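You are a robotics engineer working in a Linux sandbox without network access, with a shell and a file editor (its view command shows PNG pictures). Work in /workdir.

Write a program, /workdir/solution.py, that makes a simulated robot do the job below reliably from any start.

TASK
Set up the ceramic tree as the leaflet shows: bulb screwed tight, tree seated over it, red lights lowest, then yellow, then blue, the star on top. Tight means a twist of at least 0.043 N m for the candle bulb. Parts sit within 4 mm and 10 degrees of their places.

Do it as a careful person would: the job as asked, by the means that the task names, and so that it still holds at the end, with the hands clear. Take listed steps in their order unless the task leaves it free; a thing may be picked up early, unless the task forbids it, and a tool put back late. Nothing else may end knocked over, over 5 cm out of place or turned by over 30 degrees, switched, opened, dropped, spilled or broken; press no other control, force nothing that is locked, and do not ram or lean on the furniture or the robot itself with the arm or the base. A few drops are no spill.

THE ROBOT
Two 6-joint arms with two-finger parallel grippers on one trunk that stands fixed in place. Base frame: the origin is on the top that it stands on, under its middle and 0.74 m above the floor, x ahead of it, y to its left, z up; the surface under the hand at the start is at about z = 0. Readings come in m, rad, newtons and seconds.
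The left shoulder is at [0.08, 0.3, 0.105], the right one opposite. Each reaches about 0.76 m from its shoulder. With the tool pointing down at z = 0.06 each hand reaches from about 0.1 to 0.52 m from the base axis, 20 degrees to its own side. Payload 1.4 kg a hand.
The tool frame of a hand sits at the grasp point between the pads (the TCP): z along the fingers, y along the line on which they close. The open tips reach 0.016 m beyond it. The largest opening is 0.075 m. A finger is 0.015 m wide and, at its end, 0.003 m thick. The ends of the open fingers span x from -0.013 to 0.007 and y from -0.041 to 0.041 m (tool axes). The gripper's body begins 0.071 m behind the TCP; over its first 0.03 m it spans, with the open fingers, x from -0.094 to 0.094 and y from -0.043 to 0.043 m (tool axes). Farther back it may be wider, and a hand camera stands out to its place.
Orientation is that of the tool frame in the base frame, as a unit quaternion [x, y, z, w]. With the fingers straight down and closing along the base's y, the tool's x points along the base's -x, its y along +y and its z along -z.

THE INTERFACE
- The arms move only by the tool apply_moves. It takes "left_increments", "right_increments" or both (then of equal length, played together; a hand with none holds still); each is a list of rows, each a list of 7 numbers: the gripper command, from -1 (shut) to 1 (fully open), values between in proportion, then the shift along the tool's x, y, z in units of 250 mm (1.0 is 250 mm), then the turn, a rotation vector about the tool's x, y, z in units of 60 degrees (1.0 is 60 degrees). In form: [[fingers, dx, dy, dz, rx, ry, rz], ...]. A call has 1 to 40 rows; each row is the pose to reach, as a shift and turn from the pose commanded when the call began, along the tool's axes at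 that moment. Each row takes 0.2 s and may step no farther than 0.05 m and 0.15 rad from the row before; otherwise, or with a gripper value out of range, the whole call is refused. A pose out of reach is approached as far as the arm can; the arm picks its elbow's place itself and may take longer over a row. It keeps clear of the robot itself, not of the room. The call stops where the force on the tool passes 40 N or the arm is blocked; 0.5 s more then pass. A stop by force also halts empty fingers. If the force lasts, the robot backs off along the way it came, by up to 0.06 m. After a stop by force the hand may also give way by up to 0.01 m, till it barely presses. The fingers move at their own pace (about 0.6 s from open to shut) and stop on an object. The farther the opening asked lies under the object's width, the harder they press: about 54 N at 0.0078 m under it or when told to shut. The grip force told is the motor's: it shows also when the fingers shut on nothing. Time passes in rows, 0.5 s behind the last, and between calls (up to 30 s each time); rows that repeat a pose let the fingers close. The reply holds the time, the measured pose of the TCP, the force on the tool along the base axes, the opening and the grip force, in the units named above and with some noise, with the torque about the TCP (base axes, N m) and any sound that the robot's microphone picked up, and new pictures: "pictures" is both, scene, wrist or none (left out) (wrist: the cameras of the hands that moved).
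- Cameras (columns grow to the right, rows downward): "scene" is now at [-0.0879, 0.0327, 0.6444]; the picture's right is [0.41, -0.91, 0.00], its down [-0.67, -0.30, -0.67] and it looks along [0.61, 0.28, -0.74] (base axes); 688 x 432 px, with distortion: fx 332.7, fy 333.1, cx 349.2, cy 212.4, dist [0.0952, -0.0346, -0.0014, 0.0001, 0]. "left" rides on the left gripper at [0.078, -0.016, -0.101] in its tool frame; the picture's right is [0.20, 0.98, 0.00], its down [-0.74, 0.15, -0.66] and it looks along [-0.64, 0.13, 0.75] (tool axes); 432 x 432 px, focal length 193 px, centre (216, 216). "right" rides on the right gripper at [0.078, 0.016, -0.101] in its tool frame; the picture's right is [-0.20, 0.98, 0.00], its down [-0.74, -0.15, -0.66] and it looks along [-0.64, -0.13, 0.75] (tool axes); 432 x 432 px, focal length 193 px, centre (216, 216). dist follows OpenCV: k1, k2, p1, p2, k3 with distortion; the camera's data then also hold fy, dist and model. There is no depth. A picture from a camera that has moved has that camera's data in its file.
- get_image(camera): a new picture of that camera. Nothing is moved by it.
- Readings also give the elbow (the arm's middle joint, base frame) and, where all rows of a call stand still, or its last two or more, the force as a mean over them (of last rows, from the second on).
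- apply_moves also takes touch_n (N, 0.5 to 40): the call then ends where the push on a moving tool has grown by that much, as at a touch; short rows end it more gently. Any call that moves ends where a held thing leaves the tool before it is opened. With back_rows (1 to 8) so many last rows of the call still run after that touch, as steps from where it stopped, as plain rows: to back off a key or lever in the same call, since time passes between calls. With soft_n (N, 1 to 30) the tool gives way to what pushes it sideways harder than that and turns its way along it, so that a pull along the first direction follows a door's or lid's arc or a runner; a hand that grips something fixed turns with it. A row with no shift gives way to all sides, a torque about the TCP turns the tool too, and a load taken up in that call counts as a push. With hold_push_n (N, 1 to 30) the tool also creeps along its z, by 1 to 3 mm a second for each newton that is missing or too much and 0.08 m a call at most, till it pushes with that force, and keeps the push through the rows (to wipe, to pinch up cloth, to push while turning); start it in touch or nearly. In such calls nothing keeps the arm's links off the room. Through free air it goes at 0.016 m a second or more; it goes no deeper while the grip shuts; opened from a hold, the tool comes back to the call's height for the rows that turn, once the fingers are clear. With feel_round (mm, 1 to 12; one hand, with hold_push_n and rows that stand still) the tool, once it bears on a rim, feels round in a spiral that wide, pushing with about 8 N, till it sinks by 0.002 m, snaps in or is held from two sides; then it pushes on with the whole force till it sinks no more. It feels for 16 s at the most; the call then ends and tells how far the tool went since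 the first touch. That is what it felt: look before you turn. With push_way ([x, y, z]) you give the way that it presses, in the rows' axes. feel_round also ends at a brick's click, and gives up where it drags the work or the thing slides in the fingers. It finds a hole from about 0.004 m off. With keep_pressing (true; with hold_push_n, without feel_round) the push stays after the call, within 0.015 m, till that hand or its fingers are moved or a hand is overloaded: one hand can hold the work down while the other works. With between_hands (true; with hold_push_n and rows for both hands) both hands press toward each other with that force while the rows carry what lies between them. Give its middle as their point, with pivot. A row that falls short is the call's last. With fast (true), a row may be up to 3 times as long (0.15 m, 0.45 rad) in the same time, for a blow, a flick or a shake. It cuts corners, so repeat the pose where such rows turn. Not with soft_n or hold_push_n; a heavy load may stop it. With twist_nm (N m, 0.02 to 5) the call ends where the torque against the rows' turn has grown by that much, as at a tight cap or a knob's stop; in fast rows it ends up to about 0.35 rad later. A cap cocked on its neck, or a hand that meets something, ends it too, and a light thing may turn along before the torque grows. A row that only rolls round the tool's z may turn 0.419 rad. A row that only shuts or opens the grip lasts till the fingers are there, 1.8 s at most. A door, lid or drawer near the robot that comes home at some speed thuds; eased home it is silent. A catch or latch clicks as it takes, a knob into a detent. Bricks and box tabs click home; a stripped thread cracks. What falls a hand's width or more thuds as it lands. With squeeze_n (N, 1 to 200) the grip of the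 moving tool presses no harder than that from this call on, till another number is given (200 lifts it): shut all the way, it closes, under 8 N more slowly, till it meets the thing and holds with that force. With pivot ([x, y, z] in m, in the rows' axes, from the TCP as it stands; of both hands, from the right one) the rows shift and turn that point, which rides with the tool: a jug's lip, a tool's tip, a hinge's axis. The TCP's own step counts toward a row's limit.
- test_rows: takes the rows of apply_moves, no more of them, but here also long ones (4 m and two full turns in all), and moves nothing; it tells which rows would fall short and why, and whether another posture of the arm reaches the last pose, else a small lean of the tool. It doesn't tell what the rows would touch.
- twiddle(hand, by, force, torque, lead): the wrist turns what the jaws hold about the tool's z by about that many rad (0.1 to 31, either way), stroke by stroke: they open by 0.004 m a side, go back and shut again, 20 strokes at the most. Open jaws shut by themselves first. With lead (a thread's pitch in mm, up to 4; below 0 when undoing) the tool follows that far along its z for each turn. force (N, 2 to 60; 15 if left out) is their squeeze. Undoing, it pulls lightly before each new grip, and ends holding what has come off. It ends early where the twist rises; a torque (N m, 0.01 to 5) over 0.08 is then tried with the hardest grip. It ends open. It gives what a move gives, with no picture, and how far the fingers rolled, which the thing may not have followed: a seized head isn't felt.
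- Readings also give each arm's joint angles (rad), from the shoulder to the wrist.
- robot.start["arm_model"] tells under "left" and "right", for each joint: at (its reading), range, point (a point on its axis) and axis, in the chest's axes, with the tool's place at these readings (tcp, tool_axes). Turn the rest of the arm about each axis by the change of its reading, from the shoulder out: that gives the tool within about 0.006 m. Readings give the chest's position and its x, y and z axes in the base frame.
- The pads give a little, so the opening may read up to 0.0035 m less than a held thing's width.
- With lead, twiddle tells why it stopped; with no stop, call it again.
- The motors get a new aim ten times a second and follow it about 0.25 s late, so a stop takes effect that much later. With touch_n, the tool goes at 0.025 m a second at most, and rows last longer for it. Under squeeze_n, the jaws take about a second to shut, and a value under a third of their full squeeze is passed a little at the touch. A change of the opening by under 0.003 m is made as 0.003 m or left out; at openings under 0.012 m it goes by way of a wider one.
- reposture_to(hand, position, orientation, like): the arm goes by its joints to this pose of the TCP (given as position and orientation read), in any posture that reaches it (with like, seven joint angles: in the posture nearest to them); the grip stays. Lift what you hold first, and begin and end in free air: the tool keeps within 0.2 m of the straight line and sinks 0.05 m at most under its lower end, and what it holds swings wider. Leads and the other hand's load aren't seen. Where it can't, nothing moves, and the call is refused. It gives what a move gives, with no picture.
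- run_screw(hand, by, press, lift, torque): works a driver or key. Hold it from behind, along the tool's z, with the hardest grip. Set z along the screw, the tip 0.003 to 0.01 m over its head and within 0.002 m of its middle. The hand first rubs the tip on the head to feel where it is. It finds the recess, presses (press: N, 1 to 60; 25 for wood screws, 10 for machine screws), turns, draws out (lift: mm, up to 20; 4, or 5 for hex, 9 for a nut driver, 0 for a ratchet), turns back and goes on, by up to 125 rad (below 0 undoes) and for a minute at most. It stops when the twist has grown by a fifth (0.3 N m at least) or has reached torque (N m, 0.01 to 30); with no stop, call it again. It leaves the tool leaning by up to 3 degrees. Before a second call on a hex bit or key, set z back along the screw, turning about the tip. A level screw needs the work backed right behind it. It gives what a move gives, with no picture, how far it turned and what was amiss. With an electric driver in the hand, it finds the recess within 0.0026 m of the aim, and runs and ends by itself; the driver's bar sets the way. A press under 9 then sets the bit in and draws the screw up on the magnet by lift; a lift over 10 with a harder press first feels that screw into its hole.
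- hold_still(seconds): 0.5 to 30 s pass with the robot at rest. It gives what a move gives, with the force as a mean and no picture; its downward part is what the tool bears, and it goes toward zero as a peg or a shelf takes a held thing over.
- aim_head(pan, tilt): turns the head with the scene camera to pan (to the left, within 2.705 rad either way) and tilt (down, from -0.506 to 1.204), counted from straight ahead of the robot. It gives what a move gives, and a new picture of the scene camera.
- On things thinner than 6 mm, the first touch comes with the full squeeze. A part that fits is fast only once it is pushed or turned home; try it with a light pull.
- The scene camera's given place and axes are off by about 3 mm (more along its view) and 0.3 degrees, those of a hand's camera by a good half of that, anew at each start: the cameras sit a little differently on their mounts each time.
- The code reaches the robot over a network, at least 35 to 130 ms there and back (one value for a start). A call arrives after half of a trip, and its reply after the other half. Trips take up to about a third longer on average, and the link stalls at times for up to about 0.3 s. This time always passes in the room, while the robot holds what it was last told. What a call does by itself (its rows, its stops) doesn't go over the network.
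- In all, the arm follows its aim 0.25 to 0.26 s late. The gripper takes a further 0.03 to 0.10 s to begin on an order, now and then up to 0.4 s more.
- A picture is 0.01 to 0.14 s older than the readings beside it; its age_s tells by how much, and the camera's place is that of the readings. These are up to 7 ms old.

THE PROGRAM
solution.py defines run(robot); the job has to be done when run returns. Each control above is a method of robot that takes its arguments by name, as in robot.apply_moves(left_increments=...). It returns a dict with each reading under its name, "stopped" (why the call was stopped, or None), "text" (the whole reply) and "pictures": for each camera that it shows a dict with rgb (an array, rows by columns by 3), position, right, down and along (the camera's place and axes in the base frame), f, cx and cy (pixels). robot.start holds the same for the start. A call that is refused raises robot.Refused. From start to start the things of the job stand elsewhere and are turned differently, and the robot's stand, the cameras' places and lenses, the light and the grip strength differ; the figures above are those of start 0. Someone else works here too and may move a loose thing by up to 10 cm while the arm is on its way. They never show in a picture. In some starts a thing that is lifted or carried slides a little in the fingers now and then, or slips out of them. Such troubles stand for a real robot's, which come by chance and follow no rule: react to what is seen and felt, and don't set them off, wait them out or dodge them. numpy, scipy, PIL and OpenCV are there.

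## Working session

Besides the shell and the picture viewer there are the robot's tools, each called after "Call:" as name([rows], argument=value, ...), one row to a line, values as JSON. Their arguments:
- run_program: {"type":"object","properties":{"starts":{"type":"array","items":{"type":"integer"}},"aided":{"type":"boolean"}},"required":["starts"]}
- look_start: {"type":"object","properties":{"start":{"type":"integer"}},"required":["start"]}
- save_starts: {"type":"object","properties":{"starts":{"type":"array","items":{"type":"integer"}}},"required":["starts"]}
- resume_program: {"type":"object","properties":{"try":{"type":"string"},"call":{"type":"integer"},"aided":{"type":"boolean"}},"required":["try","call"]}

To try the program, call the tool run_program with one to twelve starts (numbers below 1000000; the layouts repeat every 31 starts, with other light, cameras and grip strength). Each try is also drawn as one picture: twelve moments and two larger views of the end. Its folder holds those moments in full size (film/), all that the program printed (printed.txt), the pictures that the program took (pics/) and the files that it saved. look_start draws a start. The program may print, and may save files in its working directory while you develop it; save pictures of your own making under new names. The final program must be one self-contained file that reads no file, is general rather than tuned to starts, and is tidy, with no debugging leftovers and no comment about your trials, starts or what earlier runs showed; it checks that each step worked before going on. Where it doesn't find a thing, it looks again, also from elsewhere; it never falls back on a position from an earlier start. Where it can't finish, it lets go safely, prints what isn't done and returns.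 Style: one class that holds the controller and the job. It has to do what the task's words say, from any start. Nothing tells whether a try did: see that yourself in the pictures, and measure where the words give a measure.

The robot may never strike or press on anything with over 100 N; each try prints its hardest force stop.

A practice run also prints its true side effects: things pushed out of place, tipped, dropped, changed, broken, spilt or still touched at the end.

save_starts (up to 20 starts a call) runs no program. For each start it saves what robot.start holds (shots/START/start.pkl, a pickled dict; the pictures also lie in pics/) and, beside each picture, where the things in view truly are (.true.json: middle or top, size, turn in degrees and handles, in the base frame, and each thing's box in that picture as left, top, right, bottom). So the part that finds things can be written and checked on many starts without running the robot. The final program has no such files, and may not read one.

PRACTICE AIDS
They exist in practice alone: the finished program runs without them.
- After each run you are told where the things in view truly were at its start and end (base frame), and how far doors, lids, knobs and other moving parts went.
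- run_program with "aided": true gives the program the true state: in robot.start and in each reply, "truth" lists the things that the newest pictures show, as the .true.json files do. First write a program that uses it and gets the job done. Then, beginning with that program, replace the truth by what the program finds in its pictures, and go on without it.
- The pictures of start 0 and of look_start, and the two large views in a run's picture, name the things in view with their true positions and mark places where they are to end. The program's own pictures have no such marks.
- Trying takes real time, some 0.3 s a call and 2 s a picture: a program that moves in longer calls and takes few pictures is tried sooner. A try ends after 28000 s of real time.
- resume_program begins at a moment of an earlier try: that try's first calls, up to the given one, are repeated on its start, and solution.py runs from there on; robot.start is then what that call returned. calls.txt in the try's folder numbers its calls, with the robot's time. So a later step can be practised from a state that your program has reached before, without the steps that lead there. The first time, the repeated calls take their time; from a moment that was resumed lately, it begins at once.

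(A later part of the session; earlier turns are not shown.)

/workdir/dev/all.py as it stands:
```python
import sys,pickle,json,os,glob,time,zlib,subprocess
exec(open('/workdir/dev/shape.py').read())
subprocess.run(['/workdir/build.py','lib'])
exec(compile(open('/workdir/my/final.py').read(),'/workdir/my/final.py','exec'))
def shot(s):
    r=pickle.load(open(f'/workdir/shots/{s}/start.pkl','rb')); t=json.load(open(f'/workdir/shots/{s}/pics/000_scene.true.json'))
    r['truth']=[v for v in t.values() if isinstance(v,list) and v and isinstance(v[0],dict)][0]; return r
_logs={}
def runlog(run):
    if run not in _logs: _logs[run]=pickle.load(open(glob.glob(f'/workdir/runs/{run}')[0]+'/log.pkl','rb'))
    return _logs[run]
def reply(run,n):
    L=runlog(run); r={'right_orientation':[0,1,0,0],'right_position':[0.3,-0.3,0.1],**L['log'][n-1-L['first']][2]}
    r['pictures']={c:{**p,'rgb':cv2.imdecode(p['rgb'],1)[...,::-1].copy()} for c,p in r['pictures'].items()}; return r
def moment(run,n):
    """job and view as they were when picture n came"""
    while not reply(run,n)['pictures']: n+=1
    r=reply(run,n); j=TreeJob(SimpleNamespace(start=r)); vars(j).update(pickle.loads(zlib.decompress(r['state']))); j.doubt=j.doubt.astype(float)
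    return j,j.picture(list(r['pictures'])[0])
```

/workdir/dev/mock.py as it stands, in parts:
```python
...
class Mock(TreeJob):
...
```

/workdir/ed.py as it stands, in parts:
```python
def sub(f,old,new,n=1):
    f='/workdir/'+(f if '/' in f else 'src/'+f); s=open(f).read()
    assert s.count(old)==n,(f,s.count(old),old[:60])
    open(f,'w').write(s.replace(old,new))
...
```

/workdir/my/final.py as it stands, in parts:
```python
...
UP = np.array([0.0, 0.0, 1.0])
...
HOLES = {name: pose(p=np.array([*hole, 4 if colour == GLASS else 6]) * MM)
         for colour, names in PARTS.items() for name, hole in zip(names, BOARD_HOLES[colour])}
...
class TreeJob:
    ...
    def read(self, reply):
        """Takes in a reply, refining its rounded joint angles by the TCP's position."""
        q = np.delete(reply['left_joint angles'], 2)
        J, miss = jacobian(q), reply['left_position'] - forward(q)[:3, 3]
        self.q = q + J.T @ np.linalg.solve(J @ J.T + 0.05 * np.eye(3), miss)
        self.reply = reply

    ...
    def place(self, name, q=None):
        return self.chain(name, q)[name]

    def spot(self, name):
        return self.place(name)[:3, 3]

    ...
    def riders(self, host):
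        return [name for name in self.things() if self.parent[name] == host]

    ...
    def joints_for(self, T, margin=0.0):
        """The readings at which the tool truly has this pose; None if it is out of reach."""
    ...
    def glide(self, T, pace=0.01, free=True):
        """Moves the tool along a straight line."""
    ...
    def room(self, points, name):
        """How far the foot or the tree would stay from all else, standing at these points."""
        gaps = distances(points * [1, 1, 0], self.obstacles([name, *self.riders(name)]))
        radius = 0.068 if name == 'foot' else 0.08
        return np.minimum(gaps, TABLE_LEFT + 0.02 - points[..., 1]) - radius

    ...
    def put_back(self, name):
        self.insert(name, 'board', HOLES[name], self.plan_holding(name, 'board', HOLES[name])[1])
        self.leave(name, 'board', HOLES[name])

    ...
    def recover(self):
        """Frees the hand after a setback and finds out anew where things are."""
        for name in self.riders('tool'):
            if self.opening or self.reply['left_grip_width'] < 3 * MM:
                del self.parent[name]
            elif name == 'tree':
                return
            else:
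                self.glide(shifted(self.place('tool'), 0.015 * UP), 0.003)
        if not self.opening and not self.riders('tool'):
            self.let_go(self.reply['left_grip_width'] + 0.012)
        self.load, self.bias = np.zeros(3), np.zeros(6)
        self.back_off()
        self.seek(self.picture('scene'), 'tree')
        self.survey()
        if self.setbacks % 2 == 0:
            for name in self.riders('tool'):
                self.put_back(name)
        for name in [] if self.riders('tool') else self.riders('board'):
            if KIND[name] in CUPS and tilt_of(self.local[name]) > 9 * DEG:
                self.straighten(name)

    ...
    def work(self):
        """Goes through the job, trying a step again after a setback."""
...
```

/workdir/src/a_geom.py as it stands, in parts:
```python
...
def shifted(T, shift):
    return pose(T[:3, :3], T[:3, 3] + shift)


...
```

```bash
cd /workdir; cat > /tmp/j.py <<'P'
import sys
__name__='x'
exec(open('/workdir/dev/mock.py').read())
for a in sys.argv[1:]:
    st,dx,dy=map(float,a.split(','))
    def jig(L): L['foot']=shifted(L['foot'],[dx,dy,0])
    m=Mock(int(st),jig); t=time.time(); f=m.spot('foot')[:2].round(2); room=m.room(m.spot('foot'),'foot')
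    if room<0: print(a,'no room'); continue
    m.work()
    print(a,f,*m.out,np.round(m.spot('foot')[:2],2),m.n,'%.0fs'%(time.time()-t))
P
grep -m3 "saw foot" runs/033_start224/trace.txt | cut -c1-120; awk '$1>6 && /saw foot/' runs/033_start224/trace.txt | head -1 | cut -c1-130
(python3 /tmp/j.py 7,0,0 7,-0.05,-0.08 7,0,-0.1 10,0,0 10,-0.05,-0.08 14,0,0 14,-0.05,-0.08 > /tmp/m1 & sleep 2; python3 /tmp/j.py 17,0,0 17,-0.05,-0.08 18,0,0 18,-0.05,-0.08 28,0,0 28,-0.05,-0.08 > /tmp/m2; wait) 2>&1 | tail -5; cat /tmp/m1 /tmp/m2 | grep -v "is set up" | sed 's/ \+/ /g' | cut -c1-330
```

```text
2  saw foot sh 0.93 n 124 sur 0.7  [ 6.2  0.7 -1.2  0.1 -0.  11.7] at [561.3 -17.6  -0. ]  err
3  saw foot sh 0.85 n 94 sur 0.9  [-1.4  1.   1.6 -0.3 -0.2  0.4] at [563.8 -15.5   0. ]  err
10  saw foot sh 0.91 n 130 sur 1.1  [ 6.6 -0.6  2.3 -0.  -0.1 11.5] at [501.7 -23.5   0. ]  err
10  saw foot sh 0.91 n 130 sur 1.1  [ 6.6 -0.6  2.3 -0.  -0.1 11.5] at [501.7 -23.5   0. ]  err
7,0,0 [ 0.56 -0.01] foot(az0,p48,e1.06) r0.593>0.471 cup(az0,p20,e0.79) r0.765>0.665 screw58:119 screw58:119 tree(az0,p19,e1.05) r4/42 r3/46 r1/42 T72 r1/42 y4/46 y4/46 T-71 y4/46 T-72 y2/42 b3/50 b3/46 b2/42 T72 b2/42 star0,42 [ 0.39 -0.03] 407 29s
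7,-0.05,-0.08 [ 0.51 -0.09] foot(az0,p48,e1.00) r0.600>0.471 cup(az0,p20,e0.79) r0.765>0.665 screw58:119 screw58:119 tree(az0,p20,e1.05) r4/42 r3/46 r1/42 T72 r1/42 y4/46 y4/46 T-71 y4/46 T-72 y2/42 b3/50 b3/46 b2/42 T72 b2/42 star0,42 [ 0.39 -0.03] 406 29s
7,0,-0.1 [ 0.56 -0.11] foot(az0,p41,e0.68) r0.651>0.471 cup(az0,p20,e0.79) r0.765>0.665 screw58:119 screw58:119 tree(az0,p19,e1.05) r4/42 r3/46 r1/42 T72 r1/42 y4/46 y4/46 T-71 y4/46 T-72 y2/42 b3/50 b3/46 b2/42 T72 b2/42 star0,42 [ 0.39 -0.03] 408 28s
10,0,0 [0.58 0.01] foot(az0,p48,e1.01) r0.598>0.469 cup(az-11,p13,e0.92) r0.763>0.663 screw58:119 screw58:119 tree(az0,p20,e1.06) r4/42 r4/42 r1/42 T-72 r2/46 y4/46 y4/46 y1/42 T54 y2/42 b3/50 b3/50 b2/42 b1/42 star0,42 [0.51 0.18] 377 30s
10,-0.05,-0.08 [ 0.53 -0.07] foot(az0,p48,e0.99) r0.601>0.469 cup(az-11,p13,e0.92) r0.763>0.663 screw58:119 screw58:119 tree(az0,p19,e1.06) r4/42 r4/42 r1/42 T-72 r2/46 y4/46 y4/46 y1/42 T54 y2/42 b3/50 b3/50 b2/42 b1/42 star0,42 [0.51 0.18] 378 30s
14,0,0 [0.57 0.06] foot(az0,p47,e1.29) r0.565>0.469 cup(az-1,p13,e0.87) r0.772>0.672 screw58:119 screw58:119 tree(az0,p19,e0.97) r4/42 r4/46 r1/42 T-72 r1/46 y4/46 y4/46 y1/50 T-53 y2/46 b4/50 b4/50 b2/42 b1/42 star0,42 [0.5 0.14] 375 32s
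14,-0.05,-0.08 no room
17,0,0 [ 0.57 -0.01] foot(az0,p48,e1.02) r0.597>0.470 cup(az0,p20,e0.91) r0.756>0.676 screw58:119 screw58:119 tree(az0,p19,e0.94) r4/42 r3/46 r1/42 T-72 r1/42 y4/46 y4/46 y2/50 T-54 y2/50 b4/50 b4/50 b2/42 b1/42 star0,42 [0.49 0.11] 374 31s
17,-0.05,-0.08 [ 0.52 -0.09] foot(az0,p47,e0.95) r0.604>0.470 cup(az0,p19,e0.91) r0.756>0.676 screw58:119 screw58:119 tree(az0,p19,e0.94) r4/42 r3/46 r1/42 T-72 r1/42 y4/46 y4/46 y2/50 T-54 y2/50 b4/50 b4/50 b2/42 b1/42 star0,42 [0.49 0.11] 376 31s
18,0,0 [0.57 0.04] foot(az0,p48,e1.21) r0.575>0.470 cup(az-22,p19,e1.07) r0.716>0.676 screw58:119 screw58:119 tree(az0,p19,e0.93) r4/42 r3/46 r1/46 T-71 r1/42 y4/46 y4/46 y2/50 T-71 y2/54 b3/50 b3/46 b2/42 T72 b2/42 star0,42 [0.42 0. ] 389 30s
18,-0.05,-0.08 [ 0.52 -0.04] foot(az0,p48,e1.22) r0.574>0.470 cup(az-22,p19,e1.07) r0.716>0.676 screw58:119 screw58:119 tree(az0,p19,e0.93) r4/42 r3/46 r1/46 T-71 r1/42 y4/46 y4/46 y2/50 T-71 y2/54 b3/50 b3/46 b2/42 T72 b2/42 star0,42 [0.42 0. ] 389 31s
28,0,0 [0.57 0.01] foot(az0,p48,e1.10) r0.589>0.470 cup(az0,p19,e1.14) r0.732>0.678 screw58:119 screw58:119 tree(az0,p19,e0.92) r4/42 r4/42 r1/42 T-72 r2/46 y4/46 y4/46 y2/50 T54 y2/50 b4/50 b3/50 b2/42 b1/42 star-9,42 [0.5 0.14] 374 30s
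28,-0.05,-0.08 [ 0.52 -0.07] foot(az0,p48,e1.06) r0.593>0.468 cup(az0,p19,e1.14) r0.732>0.672 screw58:119 screw58:119 tree(az0,p20,e0.97) r4/42 r4/42 r1/42 T-72 r1/46 y4/46 y4/46 y2/42 y0/46 b3/50 b2/42 b2/42 T-71 b2/42 star-9,42 [0.49 0.12] 377 28s
```

```bash
cd /workdir; cat > /tmp/e.py <<'P'
from ed import *
sub('g_job.py','''            else:
                self.glide(shifted(self.place('tool'), 0.015 * UP), 0.003)
''','''            elif self.joints_for(lifted := shifted(self.place('tool'), 0.015 * UP)) is not None:
                self.glide(lifted, 0.003)
''')
sub('g_job.py','''        for name in self.riders('tool'):
            if name in HOLES:
                with contextlib.suppress(RuntimeError):
                    self.put_back(name)
''','''        for _ in range(2):
            for name in HOLES.keys() & self.riders('tool'):
                with contextlib.suppress(RuntimeError):
                    self.put_back(name)
''')
P
PYTHONPATH=/workdir python3 /tmp/e.py; ./build.py dev; awk 'length>100' my/final.py; python3 -c "import ast;ast.parse(open('solution.py').read())"
```

```text
(no output)
```

Call:
run_program(starts=[224,255,235,227,231,234,245,229,230,232,233,237])

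```text
start 224: the program ran to its end; ended at 1789 s after 982 calls; force stops 0; side effects: none; picture: runs/034_start224/film.png
truly, at the start (base frame, m): tree foot middle [0.565, -0.011, 0.027], turned -167.0 degrees; glazed tree middle [0.753, -0.024, 0.094], turned -158.0 degrees; peg light middle [0.435, 0.166, 0.022], turned 180.0 degrees; peg light middle [0.395, 0.126, 0.022], turned 180.0 degrees; peg light middle [0.355, 0.086, 0.022], turned 180.0 degrees; peg light middle [0.315, 0.166, 0.022], turned 180.0 degrees; peg light middle [0.435, 0.086, 0.022], turned 180.0 degrees; peg light middle [0.395, 0.166, 0.022], turned 180.0 degrees; peg light middle [0.355, 0.126, 0.022], turned 180.0 degrees; peg light middle [0.315, 0.086, 0.022], turned 180.0 degrees; peg light middle [0.435, 0.126, 0.022], turned 180.0 degrees; peg light middle [0.395, 0.086, 0.022], turned 180.0 degrees; peg light middle [0.355, 0.166, 0.022], turned 180.0 degrees; peg light middle [0.315, 0.126, 0.022], turned 180.0 degrees; tree star middle [0.27, 0.091, 0.035], turned 180.0 degrees; candle bulb middle [0.27, 0.156, 0.029], turned 180.0 degrees
truly, at the end (base frame, m): tree foot middle [0.406, -0.02, 0.027], turned 102.0 degrees; glazed tree middle [0.406, -0.02, 0.122], turned 104.0 degrees; peg light middle [0.368, -0.084, 0.056], turned -151.0 degrees; peg light middle [0.471, -0.058, 0.056], turned 28.0 degrees; peg light middle [0.341, 0.018, 0.056], turned 139.0 degrees; peg light middle [0.444, 0.045, 0.056], turned 87.0 degrees; peg light middle [0.391, 0.038, 0.101], turned 150.0 degrees; peg light middle [0.348, -0.035, 0.101], turned -154.0 degrees; peg light middle [0.464, -0.005, 0.101], turned -45.0 degrees; peg light middle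 [0.421, -0.078, 0.101], turned 34.0 degrees; peg light middle [0.367, 0.003, 0.144], turned -107.0 degrees; peg light middle [0.444, -0.043, 0.144], turned -87.0 degrees; peg light middle [0.429, 0.019, 0.144], turned 166.0 degrees; peg light middle [0.383, -0.058, 0.144], turned -87.0 degrees; tree star middle [0.406, -0.02, 0.234], turned 104.0 degrees; tree leaflet middle [0.586, -0.285, 0.133], turned -175.0 degrees
6 close_in Setback: the foot is not seen where it should be.
334 insert Setback: the arm stopped: left hand out of reach, approached as far as the arm can: row 4 (row 4: the arm would meet the other arm; short by 0.004 m and 0.0 rad).
347 insert Setback: the arm stopped: left hand out of reach, approached as far as the arm can: row 4 (row 4: the arm would meet the other arm; short by 0.003 m and 0.0 rad).
393 insert Setback: the arm stopped: left hand out of reach, approached as far as the arm can: row 4 (row 4: the arm would meet the other arm; short by 0.004 m and 0.0 rad).
516 insert Setback: the arm stopped: left hand out of reach, approached as far as the arm can: row 5 (row 5: the arm would meet the other arm; short by 0.003 m and 0.017 rad).
The tree is set up.
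334 TEXT ['the left forearm leant on something, up to 5 N']
393 TEXT ['the left forearm leant on something, up to 5 N']
515 TEXT ['the left forearm leant on something, up to 4 N']
516 TEXT ['the left forearm leant on something, up to 4 N']
calls 982 pics 279 cpu 90

start 255: the program ran to its end; ended at 1384 s after 760 calls; force stops 0; side effects: none; picture: runs/034_start255/film.png
truly, at the start (base frame, m): tree foot middle [0.565, -0.011, 0.027], turned -167.0 degrees; glazed tree middle [0.753, -0.024, 0.094], turned -158.0 degrees; peg light middle [0.435, 0.166, 0.022], turned 180.0 degrees; peg light middle [0.395, 0.126, 0.022], turned 180.0 degrees; peg light middle [0.355, 0.086, 0.022], turned 180.0 degrees; peg light middle [0.315, 0.166, 0.022], turned 180.0 degrees; peg light middle [0.435, 0.086, 0.022], turned 180.0 degrees; peg light middle [0.395, 0.166, 0.022], turned 180.0 degrees; peg light middle [0.355, 0.126, 0.022], turned 180.0 degrees; peg light middle [0.315, 0.086, 0.022], turned 180.0 degrees; peg light middle [0.435, 0.126, 0.022], turned 180.0 degrees; peg light middle [0.395, 0.086, 0.022], turned 180.0 degrees; peg light middle [0.355, 0.166, 0.022], turned 180.0 degrees; peg light middle [0.315, 0.126, 0.022], turned 180.0 degrees; tree star middle [0.27, 0.091, 0.035], turned 180.0 degrees; candle bulb middle [0.27, 0.156, 0.029], turned 180.0 degrees
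truly, at the end (base frame, m): tree foot middle [0.4, -0.028, 0.027], turned -169.0 degrees; glazed tree middle [0.4, -0.028, 0.122], turned -167.0 degrees; peg light middle [0.439, 0.036, 0.056], turned 91.0 degrees; peg light middle [0.361, -0.092, 0.056], turned -148.0 degrees; peg light middle [0.464, -0.067, 0.056], turned 70.0 degrees; peg light middle [0.336, 0.011, 0.056], turned 168.0 degrees; peg light middle [0.459, -0.014, 0.101], turned 47.0 degrees; peg light middle [0.386, 0.03, 0.101], turned 115.0 degrees; peg light middle [0.341, -0.042, 0.101], turned -144.0 degrees; peg light middle [0.414, -0.087, 0.101], turned -42.0 degrees; peg light middle [0.377, -0.067, 0.144], turned -97.0 degrees; peg light middle [0.439, -0.052, 0.144], turned -81.0 degrees; peg light middle [0.424, 0.01, 0.144], turned 165.0 degrees; peg light middle [0.361, -0.005, 0.144], turned -164.0 degrees; tree star middle [0.4, -0.028, 0.234], turned 103.0 degrees; tree leaflet middle [0.585, -0.282, 0.133], turned -176.0 degrees
The tree is set up.

calls 760 pics 238 cpu 67

start 235: the program ran to its end; ended at 1314 s after 717 calls; force stops 0; side effects: none; picture: runs/034_start235/film.png
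truly, at the start (base frame, m): tree foot middle [0.574, 0.042, 0.027], turned 179.0 degrees; glazed tree middle [0.754, 0.122, 0.094], turned 176.0 degrees; peg light middle [0.418, 0.213, 0.022], turned -167.0 degrees; peg light middle [0.388, 0.165, 0.022], turned -167.0 degrees; peg light middle [0.358, 0.117, 0.022], turned -167.0 degrees; peg light middle [0.301, 0.186, 0.022], turned -167.0 degrees; peg light middle [0.436, 0.135, 0.022], turned -167.0 degrees; peg light middle [0.379, 0.204, 0.022], turned -167.0 degrees; peg light middle [0.349, 0.156, 0.022], turned -167.0 degrees; peg light middle [0.319, 0.108, 0.022], turned -167.0 degrees; peg light middle [0.427, 0.174, 0.022], turned -167.0 degrees; peg light middle [0.397, 0.126, 0.022], turned -167.0 degrees; peg light middle [0.34, 0.195, 0.022], turned -167.0 degrees; peg light middle [0.31, 0.147, 0.022], turned -167.0 degrees; tree star middle [0.274, 0.103, 0.035], turned -167.0 degrees; candle bulb middle [0.259, 0.166, 0.029], turned -167.0 degrees
truly, at the end (base frame, m): tree foot middle [0.43, 0.006, 0.027], turned 78.0 degrees; glazed tree middle [0.43, 0.006, 0.122], turned 76.0 degrees; peg light middle [0.495, 0.044, 0.056], turned 57.0 degrees; peg light middle [0.392, 0.071, 0.056], turned 155.0 degrees; peg light middle [0.365, -0.032, 0.056], turned -125.0 degrees; peg light middle [0.468, -0.059, 0.056], turned 35.0 degrees; peg light middle [0.445, 0.065, 0.101], turned 116.0 degrees; peg light middle [0.372, 0.021, 0.101], turned -170.0 degrees; peg light middle [0.415, -0.052, 0.101], turned -142.0 degrees; peg light middle [0.407, 0.045, 0.144], turned 140.0 degrees; peg light middle [0.453, -0.033, 0.144], turned 67.0 degrees; peg light middle [0.392, -0.017, 0.144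], turned 166.0 degrees; peg light middle [0.469, 0.029, 0.144], turned 82.0 degrees; tree star middle [0.429, 0.006, 0.234], turned 166.0 degrees; peg light board middle [0.343, 0.155, 0.008], turned -167.0 degrees; tree leaflet middle [0.653, -0.234, 0.133], turned -164.0 degrees
The tree is set up.

calls 717 pics 227 cpu 68

start 227: the program ran to its end; ended at 1514 s after 829 calls; force stops 0; side effects: none; picture: runs/034_start227/film.png
truly, at the start (base frame, m): tree foot middle [0.584, 0.011, 0.027], turned -172.0 degrees; glazed tree middle [0.761, -0.002, 0.094], turned 176.0 degrees; peg light middle [0.409, 0.121, 0.022], turned -176.0 degrees; peg light middle [0.372, 0.079, 0.022], turned -176.0 degrees; peg light middle [0.335, 0.036, 0.022], turned -176.0 degrees; peg light middle [0.289, 0.113, 0.022], turned -176.0 degrees; peg light middle [0.414, 0.041, 0.022], turned -176.0 degrees; peg light middle [0.369, 0.118, 0.022], turned -176.0 degrees; peg light middle [0.332, 0.076, 0.022], turned -176.0 degrees; peg light middle [0.295, 0.033, 0.022], turned -176.0 degrees; peg light middle [0.412, 0.081, 0.022], turned -176.0 degrees; peg light middle [0.375, 0.039, 0.022], turned -176.0 degrees; peg light middle [0.329, 0.116, 0.022], turned -176.0 degrees; peg light middle [0.292, 0.073, 0.022], turned -176.0 degrees; tree star middle [0.249, 0.035, 0.035], turned -176.0 degrees; candle bulb middle [0.245, 0.1, 0.029], turned -176.0 degrees
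truly, at the end (base frame, m): tree foot middle [0.496, 0.169, 0.027], turned 114.0 degrees; glazed tree middle [0.495, 0.169, 0.122], turned 117.0 degrees; peg light middle [0.424, 0.194, 0.056], turned -172.0 degrees; peg light middle [0.472, 0.098, 0.056], turned -97.0 degrees; peg light middle [0.519, 0.241, 0.056], turned 106.0 degrees; peg light middle [0.442, 0.143, 0.101], turned -115.0 degrees; peg light middle [0.469, 0.223, 0.101], turned 158.0 degrees; peg light middle [0.522, 0.116, 0.101], turned -95.0 degrees; peg light middle [0.538, 0.155, 0.144], turned -57.0 degrees; peg light middle [0.453, 0.184, 0.144], turned -144.0 degrees; peg light middle [0.51, 0.212, 0.144], turned -164.0 degrees; peg light middle [0.481, 0.127, 0.144], turned -57.0 degrees; tree star middle [0.495, 0.169, 0.234], turned -153.0 degrees; tree leaflet middle [0.596, -0.305, 0.133], turned -171.0 degrees; peg light board middle [0.326, 0.077, 0.008], turned -176.0 degrees
217 seat_tree Setback: the arm stopped: stopped in row 5 (left hand): the held thing left the tool; the commanded pose is now the measured one.
The tree is set up.
217 TEXT ['stopped in row 5 (left hand): the held thing left the tool; the commanded pose is now the measured one']
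calls 829 pics 248 cpu 73

start 231: the program ran to its end; ended at 1408 s after 786 calls; force stops 0; side effects: none; picture: runs/034_start231/film.png
truly, at the start (base frame, m): tree foot middle [0.572, 0.062, 0.027], turned -168.0 degrees; glazed tree middle [0.757, -0.033, 0.094], turned 173.0 degrees; peg light middle [0.443, 0.041, 0.022], turned 174.0 degrees; peg light middle [0.399, 0.006, 0.022], turned 174.0 degrees; peg light middle [0.355, -0.029, 0.022], turned 174.0 degrees; peg light middle [0.324, 0.055, 0.022], turned 174.0 degrees; peg light middle [0.435, -0.038, 0.022], turned 174.0 degrees; peg light middle [0.404, 0.046, 0.022], turned 174.0 degrees; peg light middle [0.359, 0.011, 0.022], turned 174.0 degrees; peg light middle [0.315, -0.025, 0.022], turned 174.0 degrees; peg light middle [0.439, 0.002, 0.022], turned 174.0 degrees; peg light middle [0.395, -0.034, 0.022], turned 174.0 degrees; peg light middle [0.364, 0.05, 0.022], turned 174.0 degrees; peg light middle [0.32, 0.015, 0.022], turned 174.0 degrees; tree star middle [0.271, -0.015, 0.035], turned 174.0 degrees; candle bulb middle [0.278, 0.05, 0.029], turned 174.0 degrees
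truly, at the end (base frame, m): tree foot middle [0.501, 0.152, 0.027], turned -168.0 degrees; glazed tree middle [0.501, 0.152, 0.122], turned -170.0 degrees; peg light middle [0.544, 0.214, 0.056], turned 77.0 degrees; peg light middle [0.439, 0.196, 0.056], turned -166.0 degrees; peg light middle [0.457, 0.091, 0.056], turned -98.0 degrees; peg light middle [0.51, 0.093, 0.101], turned 28.0 degrees; peg light middle [0.441, 0.143, 0.101], turned 148.0 degrees; peg light middle [0.491, 0.212, 0.101], turned 16.0 degrees; peg light middle [0.537, 0.126, 0.144], turned 78.0 degrees; peg light middle [0.527, 0.189, 0.144], turned 108.0 degrees; peg light middle [0.474, 0.116, 0.144], turned -170.0 degrees; peg light middle [0.464, 0.179, 0.144], turned -175.0 degrees; tree star middle [0.501, 0.152, 0.234], turned -170.0 degrees; tree leaflet middle [0.579, -0.275, 0.133], turned -172.0 degrees; peg light board middle [0.353, 0.012, 0.008], turned 173.0 degrees
The tree is set up.

calls 786 pics 236 cpu 68

start 234: the program ran to its end; ended at 1371 s after 765 calls; force stops 0; side effects: none; picture: runs/034_start234/film.png
truly, at the start (base frame, m): tree foot middle [0.568, -0.014, 0.027], turned -172.0 degrees; glazed tree middle [0.766, 0.03, 0.094], turned -163.0 degrees; peg light middle [0.422, -0.002, 0.022], turned 153.0 degrees; peg light middle [0.368, -0.02, 0.022], turned 153.0 degrees; peg light middle [0.314, -0.037, 0.022], turned 153.0 degrees; peg light middle [0.315, 0.052, 0.022], turned 153.0 degrees; peg light middle [0.386, -0.074, 0.022], turned 153.0 degrees; peg light middle [0.386, 0.016, 0.022], turned 153.0 degrees; peg light middle [0.333, -0.002, 0.022], turned 153.0 degrees; peg light middle [0.279, -0.019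, 0.022], turned 153.0 degrees; peg light middle [0.404, -0.038, 0.022], turned 153.0 degrees; peg light middle [0.35, -0.056, 0.022], turned 153.0 degrees; peg light middle [0.351, 0.034, 0.022], turned 153.0 degrees; peg light middle [0.297, 0.016, 0.022], turned 153.0 degrees; tree star middle [0.241, 0.006, 0.035], turned 153.0 degrees; candle bulb middle [0.27, 0.064, 0.029], turned 153.0 degrees
truly, at the end (base frame, m): tree foot middle [0.483, 0.092, 0.027], turned 105.0 degrees; glazed tree middle [0.483, 0.092, 0.122], turned 103.0 degrees; peg light middle [0.419, 0.132, 0.056], turned 152.0 degrees; peg light middle [0.443, 0.028, 0.056], turned -125.0 degrees; peg light middle [0.523, 0.156, 0.056], turned 75.0 degrees; peg light middle [0.425, 0.078, 0.101], turned -129.0 degrees; peg light middle [0.469, 0.151, 0.101], turned 128.0 degrees; peg light middle [0.497, 0.033, 0.101], turned -132.0 degrees; peg light middle [0.46, 0.053, 0.144], turned 165.0 degrees; peg light middle [0.507, 0.13, 0.144], turned 83.0 degrees; peg light middle [0.521, 0.068, 0.144], turned 62.0 degrees; peg light middle [0.445, 0.116, 0.144], turned 165.0 degrees; tree star middle [0.483, 0.092, 0.234], turned -167.0 degrees; peg light board middle [0.327, 0.002, 0.008], turned 153.0 degrees; tree leaflet middle [0.647, -0.257, 0.133], turned -168.0 degrees
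26 drag Setback: the arm stopped: stopped in row 11 (left hand): the held thing left the tool; the commanded pose is now the measured one.
The tree is set up.
26 TEXT ['stopped in row 11 (left hand): the held thing left the tool; the commanded pose is now the measured one']
calls 765 pics 231 cpu 68

start 245: the program ran to its end; ended at 1450 s after 776 calls; force stops 0; side effects: none; picture: runs/034_start245/film.png
truly, at the start (base frame, m): tree foot middle [0.571, 0.007, 0.027], turned -179.0 degrees; glazed tree middle [0.762, 0.091, 0.094], turned -152.0 degrees; peg light middle [0.396, 0.049, 0.022], turned -159.0 degrees; peg light middle [0.373, -0.003, 0.022], turned -159.0 degrees; peg light middle [0.35, -0.055, 0.022], turned -159.0 degrees; peg light middle [0.284, 0.006, 0.022], turned -159.0 degrees; peg light middle [0.425, -0.026, 0.022], turned -159.0 degrees; peg light middle [0.359, 0.034, 0.022], turned -159.0 degrees; peg light middle [0.336, -0.017, 0.022], turned -159.0 degrees; peg light middle [0.313, -0.069, 0.022], turned -159.0 degrees; peg light middle [0.41, 0.011, 0.022], turned -159.0 degrees; peg light middle [0.387, -0.04, 0.022], turned -159.0 degrees; peg light middle [0.321, 0.02, 0.022], turned -159.0 degrees; peg light middle [0.298, -0.032, 0.022], turned -159.0 degrees; tree star middle [0.269, -0.081, 0.035], turned -159.0 degrees; candle bulb middle [0.246, -0.02, 0.029], turned -159.0 degrees
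truly, at the end (base frame, m): tree foot middle [0.497, 0.109, 0.027], turned -170.0 degrees; glazed tree middle [0.497, 0.109, 0.122], turned -168.0 degrees; peg light middle [0.433, 0.149, 0.056], turned -156.0 degrees; peg light middle [0.537, 0.172, 0.056], turned 179.0 degrees; peg light middle [0.456, 0.045, 0.056], turned -44.0 degrees; peg light middle [0.51, 0.05, 0.101], turned -18.0 degrees; peg light middle [0.438, 0.096, 0.101], turned -23.0 degrees; peg light middle [0.484, 0.168, 0.101], turned -68.0 degrees; peg light middle [0.458, 0.133, 0.144], turned -74.0 degrees; peg light middle [0.535, 0.085, 0.144], turned -49.0 degrees; peg light middle [0.521, 0.147, 0.144], turned -154.0 degrees; peg light middle [0.472, 0.071, 0.144], turned -44.0 degrees; tree star middle [0.497, 0.109, 0.234], turned -167.0 degrees; tree leaflet middle [0.545, -0.279, 0.133], turned -168.0 degrees; peg light board middle [0.33, -0.018, 0.008], turned -159.0 degrees
The tree is set up.

calls 776 pics 229 cpu 70

start 229: the program ran to its end; ended at 1411 s after 783 calls; force stops 0; side effects: none; picture: runs/034_start229/film.png
truly, at the start (base frame, m): tree foot middle [0.576, 0.016, 0.027], turned -170.0 degrees; glazed tree middle [0.778, -0.005, 0.094], turned -160.0 degrees; peg light middle [0.44, -0.007, 0.022], turned 141.0 degrees; peg light middle [0.384, -0.013, 0.022], turned 141.0 degrees; peg light middle [0.327, -0.019, 0.022], turned 141.0 degrees; peg light middle [0.347, 0.069, 0.022], turned 141.0 degrees; peg light middle [0.39, -0.069, 0.022], turned 141.0 degrees; peg light middle [0.409, 0.018, 0.022], turned 141.0 degrees; peg light middle [0.353, 0.012, 0.022], turned 141.0 degrees; peg light middle [0.296, 0.006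, 0.022], turned 141.0 degrees; peg light middle [0.415, -0.038, 0.022], turned 141.0 degrees; peg light middle [0.359, -0.044, 0.022], turned 141.0 degrees; peg light middle [0.378, 0.043, 0.022], turned 141.0 degrees; peg light middle [0.322, 0.037, 0.022], turned 141.0 degrees; tree star middle [0.265, 0.039, 0.035], turned 141.0 degrees; candle bulb middle [0.305, 0.089, 0.029], turned 141.0 degrees
truly, at the end (base frame, m): tree foot middle [0.493, 0.111, 0.027], turned 99.0 degrees; glazed tree middle [0.493, 0.111, 0.122], turned 97.0 degrees; peg light middle [0.553, 0.064, 0.056], turned -29.0 degrees; peg light middle [0.447, 0.051, 0.056], turned -127.0 degrees; peg light middle [0.434, 0.157, 0.056], turned 133.0 degrees; peg light middle [0.434, 0.103, 0.101], turned 171.0 degrees; peg light middle [0.486, 0.17, 0.101], turned 92.0 degrees; peg light middle [0.501, 0.051, 0.101], turned -165.0 degrees; peg light middle [0.466, 0.075, 0.144], turned 157.0 degrees; peg light middle [0.458, 0.139, 0.144], turned 147.0 degrees; peg light middle [0.521, 0.146, 0.144], turned 50.0 degrees; peg light middle [0.529, 0.083, 0.144], turned 57.0 degrees; tree star middle [0.493, 0.111, 0.234], turned -173.0 degrees; tree leaflet middle [0.607, -0.246, 0.133], turned -174.0 degrees; peg light board middle [0.347, 0.017, 0.008], turned 141.0 degrees
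The tree is set up.

calls 783 pics 233 cpu 73

start 230: the program ran to its end; ended at 1422 s after 763 calls; force stops 0; side effects: none; picture: runs/034_start230/film.png
truly, at the start (base frame, m): tree foot middle [0.57, 0.029, 0.027], turned -167.0 degrees; glazed tree middle [0.776, -0.023, 0.094], turned -178.0 degrees; peg light middle [0.379, 0.097, 0.022], turned -160.0 degrees; peg light middle [0.355, 0.046, 0.022], turned -160.0 degrees; peg light middle [0.331, -0.005, 0.022], turned -160.0 degrees; peg light middle [0.266, 0.056, 0.022], turned -160.0 degrees; peg light middle [0.407, 0.022, 0.022], turned -160.0 degrees; peg light middle [0.342, 0.083, 0.022], turned -160.0 degrees; peg light middle [0.318, 0.032, 0.022], turned -160.0 degrees; peg light middle [0.294, -0.019, 0.022], turned -160.0 degrees; peg light middle [0.393, 0.06, 0.022], turned -160.0 degrees; peg light middle [0.369, 0.008, 0.022], turned -160.0 degrees; peg light middle [0.304, 0.07, 0.022], turned -160.0 degrees; peg light middle [0.28, 0.018, 0.022], turned -160.0 degrees; tree star middle [0.25, -0.03, 0.035], turned -160.0 degrees; candle bulb middle [0.228, 0.031, 0.029], turned -160.0 degrees
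truly, at the end (base frame, m): tree foot middle [0.493, 0.125, 0.027], turned 158.0 degrees; glazed tree middle [0.493, 0.125, 0.122], turned 160.0 degrees; peg light middle [0.425, 0.092, 0.056], turned -115.0 degrees; peg light middle [0.525, 0.057, 0.056], turned -24.0 degrees; peg light middle [0.46, 0.193, 0.056], turned -176.0 degrees; peg light middle [0.473, 0.068, 0.101], turned -57.0 degrees; peg light middle [0.436, 0.145, 0.101], turned -75.0 degrees; peg light middle [0.512, 0.084, 0.144], turned -95.0 degrees; peg light middle [0.452, 0.106, 0.144], turned -97.0 degrees; peg light middle [0.533, 0.144, 0.144], turned 176.0 degrees; peg light middle [0.473, 0.166, 0.144], turned -165.0 degrees; tree star middle [0.493, 0.125, 0.234], turned 160.0 degrees; tree leaflet middle [0.535, -0.166, 0.133], turned -147.0 degrees; peg light board middle [0.312, 0.033, 0.008], turned -160.0 degrees
The tree is set up.

calls 763 pics 236 cpu 74

start 232: the program ran to its end; ended at 1333 s after 727 calls; force stops 0; side effects: none; picture: runs/034_start232/film.png
truly, at the start (base frame, m): tree foot middle [0.57, -0.007, 0.027], turned -164.0 degrees; glazed tree middle [0.766, 0.081, 0.094], turned 179.0 degrees; peg light middle [0.403, 0.092, 0.022], turned -162.0 degrees; peg light middle [0.377, 0.041, 0.022], turned -162.0 degrees; peg light middle [0.351, -0.009, 0.022], turned -162.0 degrees; peg light middle [0.288, 0.055, 0.022], turned -162.0 degrees; peg light middle [0.427, 0.015, 0.022], turned -162.0 degrees; peg light middle [0.365, 0.079, 0.022], turned -162.0 degrees; peg light middle [0.339, 0.029, 0.022], turned -162.0 degrees; peg light middle [0.313, -0.021, 0.022], turned -162.0 degrees; peg light middle [0.415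, 0.053, 0.022], turned -162.0 degrees; peg light middle [0.389, 0.003, 0.022], turned -162.0 degrees; peg light middle [0.326, 0.067, 0.022], turned -162.0 degrees; peg light middle [0.3, 0.017, 0.022], turned -162.0 degrees; tree star middle [0.268, -0.03, 0.035], turned -162.0 degrees; candle bulb middle [0.248, 0.032, 0.029], turned -162.0 degrees
truly, at the end (base frame, m): tree foot middle [0.496, 0.164, 0.027], turned 49.0 degrees; glazed tree middle [0.496, 0.164, 0.122], turned 47.0 degrees; peg light middle [0.498, 0.089, 0.056], turned 28.0 degrees; peg light middle [0.494, 0.239, 0.056], turned 151.0 degrees; peg light middle [0.421, 0.162, 0.056], turned -134.0 degrees; peg light middle [0.453, 0.205, 0.101], turned -168.0 degrees; peg light middle [0.455, 0.12, 0.101], turned -101.0 degrees; peg light middle [0.451, 0.163, 0.144], turned 163.0 degrees; peg light middle [0.497, 0.119, 0.144], turned -109.0 degrees; peg light middle [0.495, 0.209, 0.144], turned 160.0 degrees; tree star middle [0.496, 0.164, 0.234], turned 137.0 degrees; peg light board middle [0.333, 0.029, 0.008], turned -162.0 degrees; tree leaflet middle [0.659, -0.258, 0.133], turned 173.0 degrees
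The tree is set up.

calls 727 pics 225 cpu 66

start 233: the program ran to its end; ended at 1326 s after 744 calls; force stops 0; side effects: none; picture: runs/034_start233/film.png
truly, at the start (base frame, m): tree foot middle [0.567, 0.047, 0.027], turned -168.0 degrees; glazed tree middle [0.75, 0.086, 0.094], turned 174.0 degrees; peg light middle [0.413, -0.013, 0.022], turned 168.0 degrees; peg light middle [0.366, -0.044, 0.022], turned 168.0 degrees; peg light middle [0.319, -0.075, 0.022], turned 168.0 degrees; peg light middle [0.296, 0.011, 0.022], turned 168.0 degrees; peg light middle [0.397, -0.091, 0.022], turned 168.0 degrees; peg light middle [0.374, -0.005, 0.022], turned 168.0 degrees; peg light middle [0.327, -0.036, 0.022], turned 168.0 degrees; peg light middle [0.28, -0.067, 0.022], turned 168.0 degrees; peg light middle [0.405, -0.052, 0.022], turned 168.0 degrees; peg light middle [0.358, -0.083, 0.022], turned 168.0 degrees; peg light middle [0.335, 0.003, 0.022], turned 168.0 degrees; peg light middle [0.288, -0.028, 0.022], turned 168.0 degrees; tree star middle [0.236, -0.054, 0.035], turned 168.0 degrees; candle bulb middle [0.249, 0.01, 0.029], turned 168.0 degrees
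truly, at the end (base frame, m): tree foot middle [0.489, 0.111, 0.027], turned -175.0 degrees; glazed tree middle [0.489, 0.111, 0.122], turned -173.0 degrees; peg light middle [0.442, 0.051, 0.056], turned -109.0 degrees; peg light middle [0.535, 0.17, 0.056], turned 147.0 degrees; peg light middle [0.429, 0.157, 0.056], turned -174.0 degrees; peg light middle [0.429, 0.103, 0.101], turned -134.0 degrees; peg light middle [0.496, 0.051, 0.101], turned -59.0 degrees; peg light middle [0.481, 0.17, 0.101], turned 179.0 degrees; peg light middle [0.516, 0.146, 0.144], turned 179.0 degrees; peg light middle [0.461, 0.075, 0.144], turned -87.0 degrees; peg light middle [0.524, 0.083, 0.144], turned -80.0 degrees; peg light middle [0.453, 0.138, 0.144], turned -94.0 degrees; tree star middle [0.488, 0.11, 0.234], turned -173.0 degrees; peg light board middle [0.321, -0.035, 0.008], turned 168.0 degrees; tree leaflet middle [0.664, -0.232, 0.133], turned -180.0 degrees
The tree is set up.

calls 744 pics 226 cpu 67

start 237: the program ran to its end; ended at 1402 s after 785 calls; force stops 0; side effects: none; picture: runs/034_start237/film.png
truly, at the start (base frame, m): tree foot middle [0.569, -0.007, 0.027], turned 170.0 degrees; glazed tree middle [0.753, 0.098, 0.094], turned -179.0 degrees; peg light middle [0.427, 0.149, 0.022], turned -179.0 degrees; peg light middle [0.387, 0.109, 0.022], turned -179.0 degrees; peg light middle [0.348, 0.069, 0.022], turned -179.0 degrees; peg light middle [0.307, 0.148, 0.022], turned -179.0 degrees; peg light middle [0.428, 0.069, 0.022], turned -179.0 degrees; peg light middle [0.387, 0.149, 0.022], turned -179.0 degrees; peg light middle [0.347, 0.109, 0.022], turned -179.0 degrees; peg light middle [0.308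, 0.068, 0.022], turned -179.0 degrees; peg light middle [0.427, 0.109, 0.022], turned -179.0 degrees; peg light middle [0.388, 0.069, 0.022], turned -179.0 degrees; peg light middle [0.347, 0.149, 0.022], turned -179.0 degrees; peg light middle [0.307, 0.108, 0.022], turned -179.0 degrees; tree star middle [0.263, 0.073, 0.035], turned -179.0 degrees; candle bulb middle [0.262, 0.138, 0.029], turned -179.0 degrees
truly, at the end (base frame, m): tree foot middle [0.529, 0.206, 0.027], turned 115.0 degrees; glazed tree middle [0.529, 0.206, 0.122], turned 113.0 degrees; peg light middle [0.46, 0.235, 0.056], turned 114.0 degrees; peg light middle [0.5, 0.137, 0.056], turned -84.0 degrees; peg light middle [0.558, 0.276, 0.056], turned 102.0 degrees; peg light middle [0.507, 0.262, 0.101], turned 161.0 degrees; peg light middle [0.474, 0.183, 0.101], turned -131.0 degrees; peg light middle [0.552, 0.15, 0.101], turned -28.0 degrees; peg light middle [0.488, 0.224, 0.144], turned 169.0 degrees; peg light middle [0.571, 0.188, 0.144], turned 94.0 degrees; peg light middle [0.512, 0.164, 0.144], turned -168.0 degrees; peg light middle [0.547, 0.247, 0.144], turned 109.0 degrees; tree star middle [0.53, 0.206, 0.234], turned -158.0 degrees; peg light board middle [0.341, 0.109, 0.008], turned -179.0 degrees; tree leaflet middle [0.753, -0.269, 0.133], turned 156.0 degrees
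The tree is set up.

calls 785 pics 231 cpu 68
```

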